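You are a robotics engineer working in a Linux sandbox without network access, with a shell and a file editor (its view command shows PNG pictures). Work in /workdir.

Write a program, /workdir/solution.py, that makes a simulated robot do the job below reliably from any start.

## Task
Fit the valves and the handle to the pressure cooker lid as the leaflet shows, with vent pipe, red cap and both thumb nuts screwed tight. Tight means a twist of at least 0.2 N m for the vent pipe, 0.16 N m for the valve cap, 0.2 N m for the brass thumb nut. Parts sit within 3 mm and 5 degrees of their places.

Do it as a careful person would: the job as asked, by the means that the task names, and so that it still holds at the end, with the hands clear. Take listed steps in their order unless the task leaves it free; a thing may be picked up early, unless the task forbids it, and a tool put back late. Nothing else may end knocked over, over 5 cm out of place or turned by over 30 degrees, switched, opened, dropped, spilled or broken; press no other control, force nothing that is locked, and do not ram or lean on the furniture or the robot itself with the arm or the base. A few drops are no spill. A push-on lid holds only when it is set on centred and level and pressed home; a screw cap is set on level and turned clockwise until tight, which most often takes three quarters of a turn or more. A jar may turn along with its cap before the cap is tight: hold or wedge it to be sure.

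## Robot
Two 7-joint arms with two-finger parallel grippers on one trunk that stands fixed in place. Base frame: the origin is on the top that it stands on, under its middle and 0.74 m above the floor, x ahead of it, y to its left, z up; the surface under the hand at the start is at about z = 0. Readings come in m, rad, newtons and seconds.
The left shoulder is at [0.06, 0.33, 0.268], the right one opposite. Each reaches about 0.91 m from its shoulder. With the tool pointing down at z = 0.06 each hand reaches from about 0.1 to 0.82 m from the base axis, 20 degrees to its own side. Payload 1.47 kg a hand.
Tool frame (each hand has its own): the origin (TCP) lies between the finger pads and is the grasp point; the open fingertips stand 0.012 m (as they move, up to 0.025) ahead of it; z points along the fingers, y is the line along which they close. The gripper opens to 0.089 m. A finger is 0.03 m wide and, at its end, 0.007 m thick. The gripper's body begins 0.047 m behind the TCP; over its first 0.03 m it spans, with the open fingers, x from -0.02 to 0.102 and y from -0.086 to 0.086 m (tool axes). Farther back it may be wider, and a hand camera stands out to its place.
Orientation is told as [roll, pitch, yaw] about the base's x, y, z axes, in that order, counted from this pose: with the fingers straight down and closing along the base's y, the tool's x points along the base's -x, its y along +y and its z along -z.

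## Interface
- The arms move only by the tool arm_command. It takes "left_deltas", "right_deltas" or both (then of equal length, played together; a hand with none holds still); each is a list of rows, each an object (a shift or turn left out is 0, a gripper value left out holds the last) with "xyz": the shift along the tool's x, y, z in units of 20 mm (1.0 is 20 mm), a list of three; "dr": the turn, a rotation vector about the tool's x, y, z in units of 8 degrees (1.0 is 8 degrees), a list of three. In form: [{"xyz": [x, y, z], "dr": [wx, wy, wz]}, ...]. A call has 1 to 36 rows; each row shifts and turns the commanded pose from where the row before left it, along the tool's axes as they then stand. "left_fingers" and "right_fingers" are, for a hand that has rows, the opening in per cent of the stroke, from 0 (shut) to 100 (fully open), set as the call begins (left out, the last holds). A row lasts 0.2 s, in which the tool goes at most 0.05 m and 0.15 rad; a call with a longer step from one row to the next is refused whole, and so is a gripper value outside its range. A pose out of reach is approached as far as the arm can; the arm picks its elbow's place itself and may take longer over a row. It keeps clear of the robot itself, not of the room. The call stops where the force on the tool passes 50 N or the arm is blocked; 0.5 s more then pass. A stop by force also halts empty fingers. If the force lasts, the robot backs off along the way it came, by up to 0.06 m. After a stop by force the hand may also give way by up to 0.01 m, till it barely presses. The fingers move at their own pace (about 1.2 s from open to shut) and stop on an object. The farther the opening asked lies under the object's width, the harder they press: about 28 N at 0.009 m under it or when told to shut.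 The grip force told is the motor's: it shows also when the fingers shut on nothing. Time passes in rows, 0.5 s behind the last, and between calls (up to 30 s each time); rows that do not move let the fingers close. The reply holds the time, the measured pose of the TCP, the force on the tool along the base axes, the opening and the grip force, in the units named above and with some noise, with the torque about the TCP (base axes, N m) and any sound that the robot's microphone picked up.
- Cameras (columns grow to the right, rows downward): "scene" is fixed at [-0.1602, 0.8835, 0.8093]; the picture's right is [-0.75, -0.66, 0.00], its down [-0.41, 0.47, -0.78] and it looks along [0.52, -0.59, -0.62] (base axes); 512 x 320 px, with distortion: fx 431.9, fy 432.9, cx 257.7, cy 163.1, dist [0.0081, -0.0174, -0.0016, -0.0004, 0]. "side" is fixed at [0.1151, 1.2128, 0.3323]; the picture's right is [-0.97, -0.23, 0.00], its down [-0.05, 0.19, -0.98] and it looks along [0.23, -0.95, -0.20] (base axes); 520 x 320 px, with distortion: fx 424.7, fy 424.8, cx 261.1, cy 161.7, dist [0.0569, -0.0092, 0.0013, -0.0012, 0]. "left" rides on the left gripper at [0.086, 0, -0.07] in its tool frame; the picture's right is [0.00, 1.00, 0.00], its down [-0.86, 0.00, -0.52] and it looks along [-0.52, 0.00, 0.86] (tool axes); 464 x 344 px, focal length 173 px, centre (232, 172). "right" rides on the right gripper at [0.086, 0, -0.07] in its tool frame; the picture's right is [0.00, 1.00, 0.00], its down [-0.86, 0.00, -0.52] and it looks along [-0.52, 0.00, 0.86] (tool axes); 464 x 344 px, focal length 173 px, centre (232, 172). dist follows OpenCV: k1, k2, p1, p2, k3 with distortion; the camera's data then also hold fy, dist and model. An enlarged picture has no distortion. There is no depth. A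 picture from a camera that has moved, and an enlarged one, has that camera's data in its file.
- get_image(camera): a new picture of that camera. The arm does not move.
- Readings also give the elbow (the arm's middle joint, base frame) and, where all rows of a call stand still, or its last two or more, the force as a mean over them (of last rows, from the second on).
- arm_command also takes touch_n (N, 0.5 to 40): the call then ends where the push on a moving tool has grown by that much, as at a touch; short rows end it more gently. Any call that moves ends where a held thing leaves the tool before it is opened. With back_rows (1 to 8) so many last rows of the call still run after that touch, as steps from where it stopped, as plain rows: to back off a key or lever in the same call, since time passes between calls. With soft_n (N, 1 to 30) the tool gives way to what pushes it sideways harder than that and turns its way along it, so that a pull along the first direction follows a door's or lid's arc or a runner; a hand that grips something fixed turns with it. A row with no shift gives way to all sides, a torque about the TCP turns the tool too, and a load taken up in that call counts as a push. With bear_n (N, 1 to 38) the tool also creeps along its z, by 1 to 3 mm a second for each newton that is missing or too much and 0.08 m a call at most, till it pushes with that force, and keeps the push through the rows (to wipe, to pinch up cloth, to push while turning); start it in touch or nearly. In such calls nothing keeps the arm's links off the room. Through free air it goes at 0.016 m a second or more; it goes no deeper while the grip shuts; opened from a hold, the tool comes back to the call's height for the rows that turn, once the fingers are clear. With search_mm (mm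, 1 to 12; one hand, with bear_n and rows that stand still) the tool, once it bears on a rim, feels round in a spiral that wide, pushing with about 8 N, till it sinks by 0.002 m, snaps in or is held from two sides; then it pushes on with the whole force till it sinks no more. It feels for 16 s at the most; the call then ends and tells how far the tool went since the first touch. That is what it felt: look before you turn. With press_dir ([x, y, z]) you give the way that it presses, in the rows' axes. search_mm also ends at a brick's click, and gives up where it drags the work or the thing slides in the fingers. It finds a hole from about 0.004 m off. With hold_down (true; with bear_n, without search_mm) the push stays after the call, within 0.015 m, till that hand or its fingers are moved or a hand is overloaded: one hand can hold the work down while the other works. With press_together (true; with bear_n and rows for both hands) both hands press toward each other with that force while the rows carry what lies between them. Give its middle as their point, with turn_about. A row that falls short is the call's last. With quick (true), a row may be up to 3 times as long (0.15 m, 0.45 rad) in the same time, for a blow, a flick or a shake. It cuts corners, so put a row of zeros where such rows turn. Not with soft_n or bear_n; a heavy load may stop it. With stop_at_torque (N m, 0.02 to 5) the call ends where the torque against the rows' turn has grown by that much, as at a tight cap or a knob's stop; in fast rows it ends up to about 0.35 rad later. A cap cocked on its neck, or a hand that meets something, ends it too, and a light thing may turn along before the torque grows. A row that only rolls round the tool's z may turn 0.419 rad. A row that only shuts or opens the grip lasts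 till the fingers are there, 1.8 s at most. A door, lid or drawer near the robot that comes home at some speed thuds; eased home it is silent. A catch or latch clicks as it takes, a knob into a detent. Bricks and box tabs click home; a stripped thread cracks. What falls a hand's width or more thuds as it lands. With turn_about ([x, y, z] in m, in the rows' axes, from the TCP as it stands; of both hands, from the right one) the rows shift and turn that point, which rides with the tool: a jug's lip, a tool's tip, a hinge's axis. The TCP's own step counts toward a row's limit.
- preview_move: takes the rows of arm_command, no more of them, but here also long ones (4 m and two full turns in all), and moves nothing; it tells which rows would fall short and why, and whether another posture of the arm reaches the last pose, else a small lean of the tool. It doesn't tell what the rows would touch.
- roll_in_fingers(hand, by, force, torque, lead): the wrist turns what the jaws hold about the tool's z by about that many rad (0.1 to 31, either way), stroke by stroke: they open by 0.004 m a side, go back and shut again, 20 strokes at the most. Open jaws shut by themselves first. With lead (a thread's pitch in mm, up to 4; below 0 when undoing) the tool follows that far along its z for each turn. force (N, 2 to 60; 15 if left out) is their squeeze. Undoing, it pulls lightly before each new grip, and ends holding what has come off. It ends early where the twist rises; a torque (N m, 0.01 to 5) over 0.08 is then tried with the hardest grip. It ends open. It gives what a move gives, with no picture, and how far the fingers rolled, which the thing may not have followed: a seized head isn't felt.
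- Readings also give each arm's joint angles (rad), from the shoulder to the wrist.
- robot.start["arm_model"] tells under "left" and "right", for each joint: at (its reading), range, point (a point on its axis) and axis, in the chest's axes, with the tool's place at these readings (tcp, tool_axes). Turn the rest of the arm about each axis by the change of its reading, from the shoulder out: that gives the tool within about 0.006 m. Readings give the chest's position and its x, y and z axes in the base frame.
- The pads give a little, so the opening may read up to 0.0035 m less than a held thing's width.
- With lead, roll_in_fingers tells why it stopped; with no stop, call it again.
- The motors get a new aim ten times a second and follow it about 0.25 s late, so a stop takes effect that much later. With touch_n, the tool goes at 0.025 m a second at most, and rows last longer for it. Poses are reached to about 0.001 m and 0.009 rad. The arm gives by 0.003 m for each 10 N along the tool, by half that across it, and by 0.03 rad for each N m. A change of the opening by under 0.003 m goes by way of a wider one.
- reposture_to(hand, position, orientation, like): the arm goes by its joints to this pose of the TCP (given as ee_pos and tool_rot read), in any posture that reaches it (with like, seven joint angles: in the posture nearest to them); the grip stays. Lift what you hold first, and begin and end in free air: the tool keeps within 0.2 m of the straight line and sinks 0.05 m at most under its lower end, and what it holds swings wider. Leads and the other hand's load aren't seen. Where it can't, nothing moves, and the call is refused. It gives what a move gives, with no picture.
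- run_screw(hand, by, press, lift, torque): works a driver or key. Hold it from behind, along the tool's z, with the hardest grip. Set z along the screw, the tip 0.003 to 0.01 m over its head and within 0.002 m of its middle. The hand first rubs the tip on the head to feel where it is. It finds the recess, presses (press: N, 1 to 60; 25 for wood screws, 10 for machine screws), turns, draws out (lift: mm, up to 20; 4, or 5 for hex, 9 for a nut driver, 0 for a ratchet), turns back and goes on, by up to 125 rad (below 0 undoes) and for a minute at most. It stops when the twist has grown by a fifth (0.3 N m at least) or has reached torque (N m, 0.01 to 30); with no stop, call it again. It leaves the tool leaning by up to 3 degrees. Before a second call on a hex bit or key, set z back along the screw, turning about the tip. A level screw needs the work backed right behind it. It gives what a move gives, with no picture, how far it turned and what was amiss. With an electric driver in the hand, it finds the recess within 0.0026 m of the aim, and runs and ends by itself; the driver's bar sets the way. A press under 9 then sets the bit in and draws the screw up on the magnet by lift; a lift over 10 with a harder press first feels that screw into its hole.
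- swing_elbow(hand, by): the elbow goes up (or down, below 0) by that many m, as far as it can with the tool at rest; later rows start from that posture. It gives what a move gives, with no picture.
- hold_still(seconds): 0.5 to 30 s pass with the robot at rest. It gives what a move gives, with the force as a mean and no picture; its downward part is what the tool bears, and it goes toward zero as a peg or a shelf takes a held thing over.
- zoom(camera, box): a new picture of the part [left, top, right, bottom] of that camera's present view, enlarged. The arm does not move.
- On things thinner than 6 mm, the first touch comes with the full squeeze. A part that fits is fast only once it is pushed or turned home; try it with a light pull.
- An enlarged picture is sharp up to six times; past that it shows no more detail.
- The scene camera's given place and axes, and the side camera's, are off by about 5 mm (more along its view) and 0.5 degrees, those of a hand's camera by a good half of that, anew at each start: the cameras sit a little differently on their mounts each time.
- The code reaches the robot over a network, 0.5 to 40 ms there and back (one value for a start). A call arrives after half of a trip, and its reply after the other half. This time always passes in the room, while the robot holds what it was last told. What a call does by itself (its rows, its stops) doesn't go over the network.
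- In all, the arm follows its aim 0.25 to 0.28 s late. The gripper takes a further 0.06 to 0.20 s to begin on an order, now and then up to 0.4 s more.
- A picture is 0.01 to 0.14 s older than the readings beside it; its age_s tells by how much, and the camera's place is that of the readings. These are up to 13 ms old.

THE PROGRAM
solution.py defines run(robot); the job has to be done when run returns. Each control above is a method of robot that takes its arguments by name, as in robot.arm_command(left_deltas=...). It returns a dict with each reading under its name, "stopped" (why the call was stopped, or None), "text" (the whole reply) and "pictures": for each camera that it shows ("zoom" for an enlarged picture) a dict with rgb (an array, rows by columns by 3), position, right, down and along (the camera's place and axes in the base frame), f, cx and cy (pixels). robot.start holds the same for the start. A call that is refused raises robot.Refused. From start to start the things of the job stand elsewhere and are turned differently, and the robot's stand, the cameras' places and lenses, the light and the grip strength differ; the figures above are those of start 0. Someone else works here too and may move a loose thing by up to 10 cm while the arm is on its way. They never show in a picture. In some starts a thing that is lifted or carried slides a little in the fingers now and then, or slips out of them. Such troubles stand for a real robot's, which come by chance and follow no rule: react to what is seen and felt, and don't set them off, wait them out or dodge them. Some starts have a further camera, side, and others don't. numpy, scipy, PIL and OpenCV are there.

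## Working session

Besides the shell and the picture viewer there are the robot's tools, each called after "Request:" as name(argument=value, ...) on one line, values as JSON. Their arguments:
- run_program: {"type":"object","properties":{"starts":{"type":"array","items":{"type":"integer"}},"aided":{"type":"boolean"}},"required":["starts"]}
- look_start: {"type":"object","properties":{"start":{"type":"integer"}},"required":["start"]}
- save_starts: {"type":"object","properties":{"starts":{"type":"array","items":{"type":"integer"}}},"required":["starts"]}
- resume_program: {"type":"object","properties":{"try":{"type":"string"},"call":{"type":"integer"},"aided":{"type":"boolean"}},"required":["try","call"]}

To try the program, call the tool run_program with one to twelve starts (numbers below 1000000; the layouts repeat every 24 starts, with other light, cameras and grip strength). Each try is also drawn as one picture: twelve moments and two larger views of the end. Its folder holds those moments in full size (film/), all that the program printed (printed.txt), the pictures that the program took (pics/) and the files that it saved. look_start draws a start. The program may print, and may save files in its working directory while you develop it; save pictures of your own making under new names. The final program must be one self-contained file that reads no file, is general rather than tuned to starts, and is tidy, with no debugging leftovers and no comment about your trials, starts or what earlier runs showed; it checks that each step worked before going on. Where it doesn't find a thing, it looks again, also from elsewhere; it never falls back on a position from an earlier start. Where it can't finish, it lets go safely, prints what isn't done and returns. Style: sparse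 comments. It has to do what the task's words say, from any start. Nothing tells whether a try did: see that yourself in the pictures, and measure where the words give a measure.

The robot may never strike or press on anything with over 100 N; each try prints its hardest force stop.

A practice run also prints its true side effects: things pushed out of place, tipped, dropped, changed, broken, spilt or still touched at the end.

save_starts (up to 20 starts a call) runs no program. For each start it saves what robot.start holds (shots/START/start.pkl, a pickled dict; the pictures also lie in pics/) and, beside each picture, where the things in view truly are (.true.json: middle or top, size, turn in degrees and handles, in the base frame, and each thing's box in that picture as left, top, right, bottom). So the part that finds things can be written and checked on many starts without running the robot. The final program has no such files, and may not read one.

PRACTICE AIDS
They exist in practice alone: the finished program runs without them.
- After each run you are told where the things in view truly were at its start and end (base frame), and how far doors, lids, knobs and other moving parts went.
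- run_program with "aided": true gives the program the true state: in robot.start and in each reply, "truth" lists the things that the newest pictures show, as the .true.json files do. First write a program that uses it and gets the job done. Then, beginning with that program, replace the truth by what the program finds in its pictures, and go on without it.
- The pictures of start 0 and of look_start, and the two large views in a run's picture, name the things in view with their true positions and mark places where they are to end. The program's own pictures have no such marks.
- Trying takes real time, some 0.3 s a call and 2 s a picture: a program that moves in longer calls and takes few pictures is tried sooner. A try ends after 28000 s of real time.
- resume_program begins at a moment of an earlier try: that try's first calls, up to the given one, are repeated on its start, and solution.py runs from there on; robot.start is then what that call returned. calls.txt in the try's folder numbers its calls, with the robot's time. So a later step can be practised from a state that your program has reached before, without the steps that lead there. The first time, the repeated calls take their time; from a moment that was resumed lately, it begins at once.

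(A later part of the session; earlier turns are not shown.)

```bash
cd /workdir; ls; ls src runs; wc -l src/*; cat build.py; cat hooks.py
```

```text
a.txt
b.txt
base.py
build.py
cand0.pkl
cand1.pkl
dev.py
fits.py
fix2.pkl
hooks.py
kin.py
m.png
m2.png
ma.png
mb.png
meas.py
meas2.py
meas3.py
mont.py
mount2.pkl
pics
runs
sh.pkl
shots
show.py
solution.py
src
start0
t.py
t1.py
t2.py
t_route.py
v0.py
x1.py
x2.py
x3.py
runs:
003_start0
004_start0
005_start0
006_start0
007_start2
008_start9
009_start9
010_start9
011_start9
012_start9
013_start9
014_start0
014_start1
014_start10
014_start11
014_start2
014_start3
014_start4
014_start5
014_start6
014_start7
014_start8
014_start9

src:
a_geom.py
b_shapes.py
c_view.py
d_table.py
e_body.py
f_room.py
g_arm.py
h_grasp.py
i_sight.py
j_find.py
k_job.py
   81 src/a_geom.py
  167 src/b_shapes.py
  176 src/c_view.py
   88 src/d_table.py
  120 src/e_body.py
   87 src/f_room.py
  266 src/g_arm.py
   76 src/h_grasp.py
   71 src/i_sight.py
  158 src/j_find.py
  157 src/k_job.py
 1447 total
"""build.py [final] [extra files]: concatenates src/*.py (+ dev hooks unless final) into solution.py"""
import glob,sys,re
final='final' in sys.argv
text=''.join(open(f).read() for f in sorted(glob.glob('/workdir/src/*.py')))
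if final:
    text='\n'.join(l for l in text.split('\n') if not re.match(r'\s*(note|trace)\(',l))
else:
    text+=open('/workdir/hooks.py').read()
    for f in sys.argv[1:]: text+=open('/workdir/'+f).read()
compile(text,'solution.py','exec')
open('/workdir/solution.py','w').write(text)
print(len(text.split('\n')),'lines')


# ---- dev hooks
import pickle, time, traceback
DEV = {"n": 0, "shots": 0, "t0": time.time(), "verbose": True}
np.set_printoptions(suppress=True, precision=2, linewidth=170)


def note(arm, control, arguments, reply):
    DEV["n"] += 1
    r, s = arm.readings, arm.side
    if control in ("zoom", "get_image"):
        return
    extra = {k: v for k, v in arguments.items() if not k.endswith("deltas") and k not in ("hand", "position", "orientation", "like", "seconds")}
    if DEV["verbose"] and (control not in ("reposture_to", "hold_still") or reply["stopped"]):
        rest = [l for l in reply["text"].split("\n") if not l.startswith(("left_", "right_", "t:", "chest", "right joints", "left joints"))]
        print(f"   [{DEV['n']}] t={r['t']:.0f} {s[0]} {control} {extra} p={arm.pose.p*1000} w={arm.width*1000:.1f} F={r[s+'_contact_force']} M={r[s+'_moment']}", *rest)


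def trace(tag, view=None, *items, **values):
    text = " ".join(f"{k}={np.round(v, 2) if not isinstance(v, str) else v}" for k, v in values.items())
    print(f" [{DEV['n']}] {tag} {text}")
    if view is not None:
        im = view.rgb.copy()
        im[view.blind > 0] //= 2
        for shape, pose in items:
            for u in view.outline(shape, pose)[1]:
                if np.abs(u).max() < 3000:
                    cv2.circle(im, tuple((u * 16).round().astype(int)), 10, (0, 255, 255), -1, cv2.LINE_AA, 4)
        cv2.putText(im, f"{DEV['n']} {tag}", (4, 16), 0, 0.55, (255, 255, 0), 1)
        cv2.imwrite(f"fit_{DEV['n']:04d}_{DEV['shots']:03d}.jpg", im[..., ::-1])
        DEV["shots"] += 1
```

```bash
cd /workdir; cat src/a_geom.py src/b_shapes.py src/c_view.py
```

```text
"""Fits washer, vent pipe, plunger, cap, handle, thumb nuts and weight to the pressure cooker lid."""
from collections import namedtuple
from functools import cache

import cv2
import numpy as np
from scipy.optimize import least_squares
from scipy.spatial.distance import cdist
from scipy.spatial.transform import Rotation

MM = 0.001
UP = np.array([0.0, 0.0, 1.0])
TOOL_DOWN = np.diag([-1.0, 1.0, -1.0])


class Failed(Exception):
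    """A step did not work."""


def unit(v):
    return v / np.maximum(np.linalg.norm(v, axis=-1, keepdims=True), 1e-12)


def wrap(angle):
    return (angle + np.pi) % (2 * np.pi) - np.pi


def turn(vector):
    return cv2.Rodrigues(np.array(vector, float))[0]


def turn_of(matrix):
    return Rotation.from_matrix(matrix).as_rotvec()


def about_z(angle):
    return turn([0, 0, angle])


def about_y(angle):
    return turn([0, angle, 0])


def heading(v):
    return np.arctan2(v[1], v[0])


def angle_between(a, b):
    return np.arccos(np.clip(unit(a) @ unit(b), -1, 1))


class Pose:
    def __init__(self, p=(0, 0, 0), R=np.eye(3)):
        self.p, self.R = np.array(p, float), np.array(R, float)

    def __matmul__(self, other):
        return Pose(self(other.p), self.R @ other.R)

    def __call__(self, points):
        return np.asarray(points) @ self.R.T + self.p

    def inverse(self):
        return Pose(-self.R.T @ self.p, self.R.T)

    def shifted(self, by):
        return Pose(self.p + by, self.R)

    @property
    def axis(self):
        return self.R[:, 2]


def aligning(a, b):
    """The shortest turn that takes direction a to direction b."""
    return turn(unit(np.cross(a, b)) * angle_between(a, b))


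def tool_pose(p, yaw, lean=0.0):
    """Fingers down, turned by yaw and leaning about the line along which they close."""
    return Pose(p, about_z(yaw) @ about_y(lean) @ TOOL_DOWN)


# ---------------------------------------------------------------- shapes (sizes in mm)

def circle(r, z, x=0.0, y=0.0, count=48):
    a = np.linspace(0, 2 * np.pi, count, endpoint=False)
    return (np.c_[x + r * np.cos(a), y + r * np.sin(a), np.full(count, z)],
            np.c_[-np.sin(a), np.cos(a), np.zeros(count)])


def line(a, b, spacing):
    count = max(2, int(np.linalg.norm(b - a) / spacing))
    t = (np.arange(count)[:, None] + 0.5) / count
    return a + t * (b - a), np.tile(unit(b - a), (count, 1))


def gap_of(excess):
    """Signed distance to a solid from how far a point lies beyond each of its faces."""
    return np.linalg.norm(np.maximum(excess, 0), axis=-1) + np.minimum(excess.max(-1), 0)


class Shape:
    def contour(self, eye):
        """Points and tangents of the edges that show from eye."""
        P, T = (np.vstack(x) for x in zip(*self.edges(eye)))
        steps = np.geomspace(0.5 * MM, 2 * self.reach, 24)[:, None, None]
        shown = ~self.inside(P + steps * unit(eye - P)).any(0)
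        return P[shown], T[shown]

    def inside(self, P):
        return self.distance(P) < -0.1 * MM


class Round(Shape):
    """A turned part: (radius, height) from foot to top, which of these show as rims, and its bores."""

    def __init__(self, profile, rims, bores=()):
        self.profile = np.array(profile, float) * MM
        self.rims = [self.profile[i] for i in rims]
        self.bores = [np.array(b) * MM for b in bores]
        self.radius, self.height = self.profile.max(0)
        self.middle = UP * self.height / 2
        self.reach = np.hypot(self.radius, self.height / 2)
        self.corners = np.vstack([circle(r, z, count=12)[0] for r, z in self.profile])
        self.walls = [(a, b) for a, b in zip(self.profile, self.profile[1:]) if b[1] > a[1]]
        self.pieces = [np.vstack([circle(*a)[0], circle(*b)[0]]) for a, b in self.walls]

    def inside(self, P):
        r = np.interp(P[..., 2], self.profile[:, 1], self.profile[:, 0])
        return (np.abs(P[..., 2] - self.height / 2) < self.height / 2 - 0.1 * MM) & (
            np.hypot(P[..., 0], P[..., 1]) < r - 0.1 * MM)

    def distance(self, P):
        r, z = np.hypot(P[..., 0], P[..., 1]), P[..., 2]
        return np.min([gap_of(np.stack([r - max(a[0], b[0]), a[1] - z, z - b[1]], -1))
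                       for a, b in self.walls], axis=0)

    def edges(self, eye):
        spacing = self.radius / 8
        rims = self.rims + [(r, z) for r, z in self.bores if (eye[2] > z) == (z > 0)]
        out = [circle(r, z, count=max(10, int(2 * np.pi * r / spacing))) for r, z in rims]
        for (r0, z0), (r1, z1) in self.walls:
            c = (r0 + (r1 - r0) / (z1 - z0) * (eye[2] - z0)) / (np.hypot(*eye[:2]) + 1e-9)
            if z1 - z0 > 3.5 * MM and abs(c) < 1:
                for a in heading(eye) + np.arccos(c) * np.array([-1, 1]):
                    d = np.array([np.cos(a), np.sin(a), 0])
                    out.append(line(r0 * d + z0 * UP, r1 * d + z1 * UP, spacing))
        return out

    def lowest(self, R):
        return (self.profile[:, 1] * R[2, 2] - self.profile[:, 0] * np.hypot(*R[2, :2])).min()


class Blocks(Shape):
    """A part made of boxes (x0, x1, y0, y1, z0, z1, rounding of the corners) and its holes (r, z, x, y)."""

    def __init__(self, boxes, holes=()):
        boxes = np.array(boxes, float) * MM
        self.low, self.high, self.rounding = boxes[:, 0:6:2], boxes[:, 1:6:2], boxes[:, 6]
        self.holes = [np.array(h) * MM for h in holes]
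        self.middle = (self.low.min(0) + self.high.max(0)) / 2
        self.height = self.high[:, 2].max()
        self.reach = np.linalg.norm(self.high.max(0) - self.middle)
        self.corners = np.array([np.where([i & 1, i & 2, i & 4], b, a)
                                 for a, b in zip(self.low, self.high) for i in range(8)])
        self.pieces = self.corners.reshape(-1, 8, 3)

    def distance(self, P):
        P = P[..., None, :]
        return gap_of(np.maximum(self.low - P, P - self.high)).min(-1)

    def edges(self, eye):
        out = [circle(*hole, count=20) for hole in self.holes if (eye[2] > hole[1]) == (hole[1] > 0)]
        for low, high, rounding in zip(self.low, self.high, self.rounding):
            for k, i, j in (0, 1, 2), (1, 2, 0), (2, 0, 1):
                for si, sj in (0, 0), (0, 1), (1, 0), (1, 1):
                    a, b = low.copy(), high.copy()
                    a[i] = b[i] = (low, high)[si][i]
                    a[j] = b[j] = (low, high)[sj][j]
                    a[k], b[k] = a[k] + rounding, b[k] - rounding
                    outline = ((eye[i] > a[i]) == si) != ((eye[j] > a[j]) == sj)
                    if outline and b[k] - a[k] > 5 * MM:
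                        P, T = line(a, b, self.reach / 35)
                        alone = (gap_of(np.maximum(self.low - P[:, None], P[:, None] - self.high)) < 1e-4).sum(1) < 2
                        out.append((P[alone], T[alone]))
        return out

    def lowest(self, R):
        return (self.corners @ R[2]).min()


class Easel(Shape):
    """A sheet that leans back on its stand."""

    def __init__(self, half_width, half_depth, top):
        self.sheet = np.array([[-half_width, -half_depth, 0], [half_width, -half_depth, 0],
                               [half_width, *top], [-half_width, *top]]) * MM
        self.pieces = [np.vstack([self.sheet, self.sheet[:2] * [1, -1, 1]])]
        self.middle = self.sheet.mean(0)
        self.reach = np.linalg.norm(self.sheet[0] - self.middle)
        self.normal = unit(np.cross(self.sheet[1] - self.sheet[0], self.sheet[3] - self.sheet[0]))

    def distance(self, P):
        return np.max([np.abs(P[..., 0]) - self.sheet[1, 0], (P - self.middle) @ self.normal,
                       P[..., 1] + self.sheet[0, 1], P[..., 2] - self.sheet[2, 2]], axis=0)

    def edges(self, eye):
        return [line(a, b, 6 * MM) for a, b in zip(self.sheet, np.roll(self.sheet, 1, 0))]


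class Assembly(Shape):
    """Shapes at their poses; only those in drawn count for the edges."""

    def __init__(self, members, drawn=None):
        self.members, self.drawn = members, drawn or members
        self.middle = np.mean([pose(shape.middle) for shape, pose in self.drawn], axis=0)
        self.reach = max(np.linalg.norm(pose(shape.middle) - self.middle) + shape.reach for shape, pose in members)

    def inside(self, P):
        return np.any([shape.inside(pose.inverse()(P)) for shape, pose in self.members], axis=0)

    def edges(self, eye):
        return [(pose(P), T @ pose.R.T) for shape, pose in self.drawn for P, T in shape.edges(pose.inverse()(eye))]


SHAPES = {
    "washer": Round([(12.9, 0), (12.9, 0.6), (12.9, 3.8)], [1, 2], [(5.3, 3.8), (5.3, 0)]),
    "vent pipe": Round([(13.3, 0), (13.3, 14), (3.55, 14.6), (3.55, 35.2), (1.8, 39.3)], [0, 1, 2, 4], [(5, 0)]),
    "plunger": Round([(3.9, 0), (3.9, 11.4), (6.4, 11.4), (6.4, 21.2), (5.2, 22.9)], [0, 2, 3, 4]),
    "cap": Round([(13.7, 0), (13.7, 26.2), (13.2, 29.4), (5, 31)], [0, 1, 2], [(8.5, 0)]),
    "handle": Blocks([(41, 104, -15, 15, 0, 6, 7), (-104, -41, -15, 15, 0, 6, 7),
                      (41, 50, -11, 11, 6, 39, 2), (-50, -41, -11, 11, 6, 39, 2),
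                      (-50, 50, -11.2, 11.2, 39, 49.2, 4)],
                     [(4, z, x, 0) for x in (-85.5, 85.5) for z in (0, 6)]),
    "nut": Round([(12.6, 0), (12.6, 2), (12.6, 14.9)], [1, 2], [(3.9, 14.9), (3.9, 0)]),
    "weight": Round([(15.9, 0), (15.9, 19), (15.7, 21.4), (7.3, 21.4), (10.7, 34), (8.9, 37.3)],
                    [0, 2, 3, 4, 5], [(4, 0)]),
}
LID = Round([(152, 0), (152, 13), (142, 14), (142, 22), (120, 36.5)], [1])
STUB = Round([(4.85, 0), (4.85, 0.8), (4.85, 8.2), (3.9, 8.2), (3.9, 10.9)], [1, 2, 4])
SEAT = Round([(8, 0), (8, 0.4), (7.8, 13.1)], [1, 2], [(4.5, 13.1)])
STUD = Round([(3, 0), (3, 22), (2, 23.5)], [2])
ON_LID = {name: (shape, Pose([x * MM, y * MM, LID.height])) for name, shape, x, y in [
    ("stub", STUB, -50, 55), ("seat", SEAT, 50, 55), ("stud 1", STUD, -85.5, -35), ("stud 2", STUD, 85.5, -35)]}
BOARD = Blocks([(-75, 75, -55, 55, 0, 8, 1), (-49.5, -40.5, 6, 50, 8, 16, 1), (37, 53, 20, 36, 8, 20, 8)])
LEAFLET = Easel(210, 97, (50, 265))
WASHER_ON_BOARD = np.array([-45, 28, 16]) * MM


# ---------------------------------------------------------------- pictures

RESTING = np.array([5 * MM, 5 * MM, 0, 0, 0, 0.1])


class View:
    """A picture with its camera; mount is the camera's error in its own axes."""

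    def __init__(self, picture, mount=Pose()):
        self.rgb = picture["rgb"]
        self.size = np.array(self.rgb.shape[1::-1])
        self.f = np.array([picture["f"], picture.get("fy", picture["f"])])
        self.centre = np.array([picture["cx"], picture["cy"]]) - 0.5
        self.dist = np.array(picture.get("dist", np.zeros(5)))
        axes = np.c_[picture["right"], picture["down"], picture["along"]]
        self.told = Pose(picture["position"], Rotation.from_matrix(axes).as_matrix())
        self.pose = self.told @ mount
        self.log = np.log(self.rgb.astype(np.float32) + 20)
        self.smooth = cv2.GaussianBlur(self.log, (0, 0), 1.0)
        self.blind = np.zeros(self.rgb.shape[:2], np.uint8)
        self.edge_maps = cache(self.edge_maps)

    def bend(self, xy):
        r2 = np.minimum((xy ** 2).sum(-1, keepdims=True), 1)
        return 1 + r2 * (self.dist[0] + r2 * self.dist[1])

    def depth(self, P):
        return (P - self.pose.p) @ self.pose.axis

    def pixel(self, P):
        d = (P - self.pose.p) @ self.pose.R
        xy = d[..., :2] / np.maximum(d[..., 2:], 1e-6)
        return self.centre + self.f * xy * self.bend(xy)

    def on_level(self, uv, z):
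        xy = (np.asarray(uv) - self.centre) / self.f
        xy = xy / self.bend(xy)
        ray = np.concatenate([xy, np.ones_like(xy[..., :1])], -1) @ self.pose.R.T
        return self.pose.p + ray * (z - self.pose.p[2]) / np.minimum(ray[..., 2:], -1e-3)

    def shows(self, uv, border=0):
        i = np.clip(uv, 0, self.size - 1).round().astype(int)
        within = ((uv >= border) & (uv <= self.size - 1 - border)).all(-1)
        return within & (self.blind[i[..., 1], i[..., 0]] == 0)

    def cover(self, balls):
        """A mask of the pixels that balls hide."""
        mask = np.zeros_like(self.blind)
        balls = balls[self.depth(balls[:, :3]) > 1.1 * balls[:, 3]]
        ray = balls[:, :3] - self.pose.p
        u = unit(np.cross(ray, self.pose.R[:, 0] + 0.01))
        v = unit(np.cross(ray, u))
        ring = circle(1.08, 0, count=10)[0]
        rims = balls[:, None, :3] + balls[:, None, 3:] * (ring[:, :1] * u[:, None] + ring[:, 1:2] * v[:, None])
        for rim in np.clip(self.pixel(rims), -1e4, 1e4):
            cv2.fillConvexPoly(mask, rim.round().astype(np.int32), 1)
        return mask

    def silhouette(self, pieces, pose):
        mask = np.zeros_like(self.blind)
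        for piece in pieces:
            points = pose(piece)
            points = points[self.depth(points) > 0.01]
            if len(points) > 2:
                hull = cv2.convexHull(np.clip(self.pixel(points), -1e4, 1e4).round().astype(np.int32))
                cv2.fillConvexPoly(mask, hull, 1)
        return mask > 0

    def sample(self, image, uv):
        uv = np.clip(uv, -1e4, 1e4).astype(np.float32)
        grid = uv if uv.ndim == 3 else uv[None]
        values = cv2.remap(image, grid[..., 0], grid[..., 1], cv2.INTER_LINEAR, borderMode=cv2.BORDER_REPLICATE)
        return values if uv.ndim == 3 else values[0]

    def outline(self, shape, pose):
        """A shape's edges in the world and in the picture, with their normals there."""
        P, T = shape.contour(pose.inverse()(self.pose.p))
        P = pose(P)
        uv = self.pixel(P)
        t = unit(self.pixel(P + 1e-4 * T @ pose.R.T) - uv)
        return P, uv, np.c_[-t[:, 1], t[:, 0]]

    def nearest_edges(self, uv, normal, reach):
        offsets = np.arange(-reach - 1, reach + 1.1, 0.5)
        values = self.sample(self.smooth, uv[:, None] + offsets[:, None] * normal[:, None])
        slope = np.linalg.norm(values[:, 2:] - values[:, :-2], axis=2)
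        before, here, after = slope[:, :-2], slope[:, 1:-1], slope[:, 2:]
        offsets = offsets[2:-2]
        merit = np.sqrt(here) * ((here >= before) & (here >= after)) * np.exp(-0.5 * (offsets / reach) ** 2)
        pick = np.arange(len(uv)), merit.argmax(1)
        bow = np.minimum(before[pick] - 2 * here[pick] + after[pick], -1e-6)
        found = merit[pick] > 0
        shift = offsets[pick[1]] + found * 0.25 * (before[pick] - after[pick]) / bow
        return shift, found * np.clip((here[pick] - 0.015) / 0.06, 0, 1)

    def edge_terms(self, shape, pose, reach):
        """For each edge point: where it is, its error in pixels, the error's gradient and a weight."""
        P, uv, normal = self.outline(shape, pose)
        shown = self.shows(uv, 2)
        if shown.sum() < 8:
            return np.zeros((0, 3)), np.zeros(0), np.zeros((0, 3)), np.zeros(0)
        P, uv, normal = P[shown], uv[shown], normal[shown]
        shift, strength = self.nearest_edges(uv, normal, reach)
        gradient = np.stack([((self.pixel(P + d) - uv) * normal).sum(1) for d in np.eye(3) * 1e-5], 1) / 1e-5
        return P, shift, gradient, strength

    def support(self, shape, pose):
        """The share of a shape's edges that the picture bears out, and their length in the picture."""
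        P, shift, _, strength = self.edge_terms(shape, pose, 2)
        if len(P) < 0.5 * len(self.outline(shape, pose)[0]) or not len(P):
            return 0.0
        return float((strength * np.exp(-0.5 * (shift / 1.6) ** 2)).mean())

    def edge_maps(self, step):
        """Edge strength in eight directions, at one pixel in step."""
        small = cv2.resize(cv2.GaussianBlur(self.log, (0, 0), 0.5 * step), None, fx=1 / step, fy=1 / step,
                           interpolation=cv2.INTER_AREA)
        gx, gy = cv2.Sobel(small, -1, 1, 0) / 8, cv2.Sobel(small, -1, 0, 1) / 8
        along = [np.linalg.norm(gx * np.cos(a) + gy * np.sin(a), axis=2) for a in np.arange(8) * np.pi / 8]
        maps = [np.tanh(np.maximum(along[k] - along[k - 4], 0) / 0.07) for k in range(8)]
        return np.array([m - 0.6 * cv2.blur(m, (9, 9)) for m in maps], np.float32)


def solve_weighted(J, error, weight, prior, x, reach):
    """A robust least-squares step from x, drawn toward zero by prior."""
    step = np.zeros(len(x))
    for _ in range(4):
        w = weight / (1 + ((error - J @ step) / max(0.7, reach / 3)) ** 2)
        step = np.linalg.solve(J.T @ (w[:, None] * J) + np.diag(prior), J.T @ (w * error) - prior * x)
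    return step


def refine(views, shape, pose, slack, axes=np.eye(3), reaches=(8, 5, 3, 2, 2)):
    """Fits a pose to the edges. slack: how far it may shift along and turn about axes."""
    x, start, pivot = np.zeros(6), pose, pose(shape.middle)
    prior = 1 / np.maximum(slack, 1e-5) ** 2
    for reach in reaches:
        P, shift, gradient, strength = (np.concatenate(a) for a in
                                        zip(*[v.edge_terms(shape, pose, reach) for v in views]))
        if len(P) < 8:
            break
        J = np.c_[gradient @ axes, np.cross(P - pose(shape.middle), gradient) @ axes]
        x += solve_weighted(J, shift, strength * 40 / len(P), prior, x, reach)
        R = turn(axes @ x[3:]) @ start.R
        pose = Pose(pivot + axes @ x[:3] - R @ shape.middle, R)
    return pose


def locate(view, shape, pose, within):
    """Looks for a shape near a pose, resting in the same way; also tells how well it fits."""
    pose = refine([view], shape, slide(view, shape, [pose], within, 1)[0], RESTING)
    return pose, view.support(shape, pose)


def slide(view, shape, guesses, within, keep=3):
    """Slides each guessed pose over the picture, by up to within (m); the best few, at their own heights."""
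    scale = view.f[0] / view.depth(guesses[0](shape.middle))
    step = int(np.clip(round(scale * min(shape.reach, 0.02) / 25), 1, 3))
    span = int(np.clip(within * scale / step, 2, view.size[0] / step))
    maps = np.pad(view.edge_maps(step), ((0, 0), (2 * span, 2 * span), (2 * span, 2 * span)))
    rated = []
    for guess in guesses:
        _, uv, normal = view.outline(shape, guess)
        cells = ((uv + 0.5) / step - 0.5).round().astype(int) + span
        bins = (np.arctan2(normal[:, 1], normal[:, 0]) * 8 / np.pi).round().astype(int) % 8
        total = np.zeros((2 * span + 1, 2 * span + 1), np.float32)
        for (u, v), k in zip(cells, bins):
            if 0 <= u < maps.shape[2] - 2 * span and 0 <= v < maps.shape[1] - 2 * span:
                total += maps[k, v:v + 2 * span + 1, u:u + 2 * span + 1]
        _, best, _, at = cv2.minMaxLoc(total)
        middle = guess(shape.middle)
        moved = view.on_level(view.pixel(middle) + (np.array(at) - span) * step, middle[2])
        rated.append((best / (len(uv) + 20), guess.shifted(moved - middle)))
    return [pose for _, pose in sorted(rated, key=lambda r: -r[0])[:keep]]
```

```bash
cd /workdir; cat src/d_table.py src/e_body.py src/f_room.py
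```

```text
# ---------------------------------------------------------------- the table from above

def chroma(rgb, blur=0.7):
    """Log ratios red/green and green/blue."""
    log = np.log(cv2.GaussianBlur(rgb.astype(np.float32), (0, 0), blur) + 4)
    return log[..., :2] - log[..., 1:]


def wood_and_grey(view):
    """The chroma of the table and of colourless things in a wide picture."""
    c = chroma(view.rgb).reshape(-1, 2)
    level = np.percentile(c[:, 0], 95) - 0.12
    for _ in range(5):
        wood, grey = np.median(c[c[:, 0] > level], axis=0), np.median(c[c[:, 0] <= level], axis=0)
        level = 0.55 * wood[0] + 0.45 * grey[0]
    return wood, grey


class TableMap:
    """Where pictures have shown bare wood."""
    CELL = 0.005
    LOW = np.array([-0.8, -1.3])
    COUNT = (420, 520)

    def __init__(self):
        cells = np.stack(np.meshgrid(*map(np.arange, self.COUNT), indexing="ij"), -1)
        self.points = np.dstack([self.LOW + cells * self.CELL, np.zeros(self.COUNT)])
        self.wood = np.zeros(self.COUNT, bool)
        self.other = np.zeros(self.COUNT, bool)
        self.sure = np.zeros(self.COUNT, bool)

    def add(self, view):
        wood, grey = wood_and_grey(view)
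        if wood[0] - grey[0] < 0.15:
            return
        uv = view.pixel(self.points)
        ray = unit(self.points - view.pose.p)
        shown = view.shows(uv, 1) & (ray[..., 2] < -0.3) & (ray @ view.pose.axis > 0.4)
        woody = view.sample(chroma(view.rgb)[..., 0], uv) > 0.55 * wood[0] + 0.45 * grey[0]
        self.other |= shown & ~woody
        found = cv2.morphologyEx((shown & woody).astype(np.uint8), cv2.MORPH_OPEN, np.ones((5, 5)))
        _, labels, stats, _ = cv2.connectedComponentsWithStats(found)
        found = (found > 0) & (stats[labels, cv2.CC_STAT_AREA] * self.CELL ** 2 > 0.02)
        self.wood |= found
        doubt = 0.007 * view.pose.p[2] / np.maximum(ray[..., 2] ** 2, 0.09)
        self.sure |= cv2.distanceTransform(found.astype(np.uint8), cv2.DIST_L2, 3) * self.CELL > doubt

    def outline(self):
        """The middle, axes and half sides of the rectangle round the wood."""
        middle, sides, angle = cv2.minAreaRect(self.points[self.sure][:, :2].astype(np.float32))
        return Pose([*middle, 0], about_z(np.radians(angle))), np.array(sides) / 2

    def match(self, covered, bare, inset):
        """The place, at least inset within the table, that best suits a pattern of covered and bare cells."""
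        frame, half = self.outline()
        box = tuple(slice(i.min(), i.max() + 1) for i in np.nonzero(self.wood))
        wood, points = self.wood[box].astype(np.float32), self.points[box]
        hidden = (self.other & ~self.wood)[box].astype(np.float32)
        covered, bare = covered / covered.sum(), bare / bare.sum()
        rating = (cv2.filter2D(wood, -1, bare - 2 * covered, borderType=cv2.BORDER_CONSTANT)
                  + cv2.filter2D(hidden, -1, covered, borderType=cv2.BORDER_CONSTANT))
        rating[(np.abs(frame.inverse()(points)[..., :2]) > half - inset).any(-1)] = -1
        best = np.unravel_index(rating.argmax(), rating.shape)
        return rating[best], points[best].copy()

    def offsets(self, half):
        steps = np.arange(-half, half + 1) * self.CELL
        return np.stack(np.meshgrid(steps, steps, indexing="ij"), -1)

    def lid(self):
        r = np.linalg.norm(self.offsets(40), axis=2)
        return self.match(r < LID.radius, (r > LID.radius + 0.008) & (r < LID.radius + 0.04), 0.14)

    def leaflet(self, lid):
        """The leaflet's stand, which faces the lid; y points to its back."""
        rated = [(-1, Pose())]
        square = heading(self.outline()[0].R[:, 0]) + np.arange(4)[:, None] * np.pi / 2
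        for yaw in (square + np.radians(np.arange(-15, 16, 3))).ravel():
            R = about_z(yaw)
            x, y = np.moveaxis(self.offsets(54) @ R[:2, :2], -1, 0)
            stand = (np.abs(x) < 0.21) & (np.abs(y) < 0.096)
            beside = (np.abs(x) < 0.24) & (y > -0.126) & (y < -0.06) & ~stand
            rating, place = self.match(stand & (y < 0), beside, 0.05)
            if (place - lid) @ R[:, 1] > 0.2:
                rated.append((rating, Pose(place, R)))
        return max(rated, key=lambda r: r[0])


# ---------------------------------------------------------------- the robot's body

HAND_CAMERA = Pose([0.086, 0, -0.07], about_y(np.radians(-31.1)) @ about_z(np.pi / 2))
STROKE = 0.089


def fingertip(width):
    """How far the fingertips stand ahead of the TCP."""
    return np.interp(width, [0, 0.013, 0.022, 0.031, 0.045, 0.062, 0.089],
                     [0.0243, 0.0254, 0.0254, 0.0248, 0.0235, 0.0206, 0.0124])


def beads(a, b, radius, count):
    a, b = np.array([*a, radius]), np.array([*b, radius])
    return a + np.arange(count)[:, None] / (count - 1) * (b - a)


@cache
def finger_balls(width):
    """Balls (x, y, z, r) in the tool frame that fill the fingers."""
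    tip, half, out = fingertip(width), width / 2, []
    for side in -1, 1:
        for back, r in (0.0035, 0.0035), (0.010, 0.0038), (0.018, 0.0045), (0.027, 0.006), (0.037, 0.007):
            y = side * (half + r)
            out.append(beads([r - 0.015, y, tip - back], [0.015 - r, y, tip - back], r, 5 if r < 0.005 else 3))
        for y in side * (half + 0.001), side * (half + 0.006):
            out.append(beads([-0.014, y, tip - 0.001], [0.014, y, tip - 0.001], 0.001, 7))
    return np.vstack(out)


@cache
def hand_balls(width):
    """The same for knuckles, body, camera and wrist."""
    tip, half = fingertip(width), width / 2
    out = [beads([0.086, 0, -0.072], [0.04, 0, -0.12], 0.022, 4), beads([0, 0, -0.13], [0, 0, -0.26], 0.047, 4),
           beads([-0.05, 0, -0.09], [-0.05, 0, -0.12], 0.027, 2)]
    for side in -1, 1:
        out += [beads([0, side * (half + 0.016), tip - 0.055], [0, side * (half + 0.026), tip - 0.075], 0.018, 3),
                beads([0, side * (half + 0.026), tip - 0.075], [0, side * 0.035, -0.085], 0.018, 3),
                [[0, side * 0.016, -0.087, 0.038]]]
    return np.vstack(out)


MAST = np.vstack([beads([0, 0, 0.02], [0, 0, 0.07], 0.05, 3), beads([0.03, 0, 0.1], [-0.09, 0, 0.1], 0.04, 5),
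                  beads([0, 0, 0.11], [-0.17, 0, 0.75], 0.028, 18), beads([-0.17, 0, 0.8], [-0.05, 0, 0.95], 0.1, 3)])


def placed(pose, balls):
    return np.c_[pose(balls[:, :3]), balls[:, 3]]


def ball_gap(a, b):
    return (cdist(a[:, :3], b[:, :3]) - a[:, 3:] - b[:, 3]).min()


class Chain:
    """The kinematics of an arm."""

    def __init__(self, model, chest):
        self.at, self.range = np.array(model["at"]), np.array(model["range"])
        self.points, self.axes = chest(model["point"]), unit(np.array(model["axis"]) @ chest.R.T)
        self.tool = chest @ Pose(model["tcp"], Rotation.from_matrix(np.array(model["tool_axes"]).T).as_matrix())
        self.cross = np.array([np.cross(np.eye(3), a) for a in self.axes])
        self.shoulder = self.points[0]
        foot = self.shoulder * [1, 1, 0]
        self.column = np.vstack([beads(foot + 0.02 * UP, foot + 0.28 * UP, 0.05, 11),
                                 [[*(foot - 0.03 * UP), 0.072], [*(foot + [-0.075, 0, 0.03]), 0.035]]])
        self.turret = np.array([[*(self.shoulder + 0.05 * UP), 0.14]])

    def forward(self, q):
        """The tool's pose, and a point on each joint's axis and its direction."""
        a = (np.asarray(q) - self.at)[:, None, None]
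        turns = np.eye(3) + np.sin(a) * self.cross + (1 - np.cos(a)) * self.cross @ self.cross
        R, t, points, axes = np.eye(3), np.zeros(3), [], []
        for point, axis, step in zip(self.points, self.axes, turns):
            points.append(R @ point + t)
            axes.append(R @ axis)
            R = R @ step
            t = points[-1] - R @ point
        return Pose(t, R) @ self.tool, np.array(points), np.array(axes)

    def inverse(self, goal, q=None, swivel=0.0):
        """Joints for a tool pose, near q or else with the elbow up; None if there are none."""
        away = goal.p - 0.247 * goal.axis - self.shoulder
        if np.linalg.norm(away) > 0.725:
            return None
        if q is None:
            far = np.linalg.norm(away[:2])
            q = [np.sign(self.axes[0, 2]) * heading(away), 3 * far - 1.3, swivel, 3.6 - 3.3 * far, 0, 0.9, 0]
            q[6] = self.spin_for(q, goal)
        q, free = np.array(q, float), [0, 1, 3, 4, 5, 6]
        for _ in range(30):
            pose, points, axes = self.forward(q)
            error = np.r_[goal.p - pose.p, 0.3 * cv2.Rodrigues(goal.R @ pose.R.T)[0].ravel()]
            if np.linalg.norm(error) < 3e-4:
                q = wrap(q)
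                return q if ((q > self.range[:, 0] + 0.05) & (q < self.range[:, 1] - 0.05)).all() else None
            J = np.vstack([np.cross(axes, pose.p - points).T, 0.3 * axes.T])[:, free]
            step = J.T @ np.linalg.solve(J @ J.T + 1e-4 * np.eye(6), error)
            q[free] += step * min(1, 0.5 / np.abs(step).max())
        return None

    def spin_for(self, q, goal):
        pose, _, axes = self.forward(q)
        return np.sign(axes[6] @ pose.axis) * heading(pose.R.T @ goal.R[:, 0])

    def links(self, q):
        """The tool's pose and balls for the upper arm and for the forearm."""
        pose, (shoulder, _, upper, elbow, wrist, _, flange), axes = self.forward(q)
        up, out = unit(upper - shoulder), axes[4] * np.sign(axes[4] @ (wrist - elbow))
        axes = axes * np.sign(axes[0, 2])
        bend, root = shoulder + 0.07 * axes[1], wrist - 0.24 * out
        upper_arm = [beads(bend, bend + 0.1 * up, 0.052, 3), beads(shoulder + 0.16 * up, elbow, 0.052, 4)]
        forearm = [beads(elbow - 0.065 * axes[3], root - 0.04 * axes[3], 0.05, 3),
                   beads(root, wrist - 0.12 * out, 0.046, 3),
                   beads(wrist - 0.09 * out - 0.04 * axes[5], wrist - 0.06 * axes[5], 0.042, 3),
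                   beads(wrist, flange - 0.097 * pose.axis, 0.044, 3)]
        return pose, np.vstack(upper_arm), np.vstack(forearm)


# ---------------------------------------------------------------- what stands where

class Thing:
    def __init__(self, kind, pose):
        self.kind, self.pose = kind, pose
        self.shape = BOARD if kind == "board" else SHAPES[kind]

    @property
    def middle(self):
        return self.pose(self.shape.middle)


class Room:
    def __init__(self):
        self.map, self.views = TableMap(), []
        self.table, self.half, self.walls = Pose(), np.ones(2), []
        self.lid = self.leaflet = None
        self.loose = []
        self.on_lid = dict(ON_LID)

    def read_map(self):
        """Takes lid and leaflet from the map; tells whether they were plain to see."""
        if self.map.sure.sum() * self.map.CELL ** 2 < 0.1:
            return False
        lid_rating, lid = self.map.lid()
        leaflet_rating, self.leaflet = self.map.leaflet(lid)
        self.lid = Pose(lid)
        self.add_view()
        return min(lid_rating, leaflet_rating) > 1.5

    def add_view(self, view=None):
        """Brings leaflet and walls up to date; only the side that the leaflet faces is taken to be open."""
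        if view:
            self.map.add(view)
            self.views.append(view)
        fit = refine(self.views[-8:], LEAFLET, self.leaflet, np.array([0.02, 0.02, 0, 0, 0, 0.08]),
                     reaches=(12, 8, 5, 3, 2))
        if np.linalg.norm(fit.p - self.leaflet.p) < 0.04:
            self.leaflet = fit
        self.table, self.half = self.map.outline()
        self.walls = []
        for k, side in (0, -1), (0, 1), (1, -1), (1, 1):
            normal = side * self.table.R[:, k]
            behind = normal @ self.leaflet.R[:, 1]
            edge = max(normal @ self.table.p + self.half[k], 0.06 * normal[0] + 0.33 * abs(normal[1]) + 0.07)
            if behind > -0.7:
                self.walls.append((normal, edge + (-0.005 if behind > 0.7 else 0.08)))

    def on_table(self, P, inset=0.0):
        return (np.abs(self.table.inverse()(P)[..., :2]) < self.half - inset).all(-1)

    def solids(self, skip=()):
        out = [(t.shape, t.pose) for t in self.loose if t not in skip]
        if self.lid:
            out += [(LID, self.lid)] + [(s, self.lid @ p) for name, (s, p) in self.on_lid.items() if name not in skip]
        return out

    def gap_to_things(self, balls, skip=()):
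        """The gap from balls to the table and all on it but the leaflet."""
        gap = (balls[:, 2] - balls[:, 3]).min()
        if gap < 0.16:
            for shape, pose in self.solids(skip):
                near = np.linalg.norm(balls[:, :3] - pose(shape.middle), axis=1) - balls[:, 3] < shape.reach + gap
                if near.any():
                    gap = min(gap, (shape.distance((balls[near, :3] - pose.p) @ pose.R) - balls[near, 3]).min())
        return gap

    def gap_to_leaflet(self, balls):
        if self.leaflet is None:
            return (balls[:, 2] - balls[:, 3]).min() - 0.19
        return (LEAFLET.distance(self.leaflet.inverse()(balls[:, :3])) - balls[:, 3]).min()

    def gap_to_walls(self, balls):
        return min([(offset - balls[:, :3] @ normal - balls[:, 3]).min() for normal, offset in self.walls] + [1.0])

    def level(self, spot):
        """The height of what a part would rest on there."""
        if np.linalg.norm((spot - self.lid.p)[:2]) < LID.radius:
            return LID.height
        for board in (t for t in self.loose if t.kind == "board"):
            local = board.pose.inverse()(spot)[:2]
            under = ((local > BOARD.low[:, :2]) & (local < BOARD.high[:, :2])).all(1)
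            if under.any():
                return BOARD.high[under, 2].max()
        return 0.0
```

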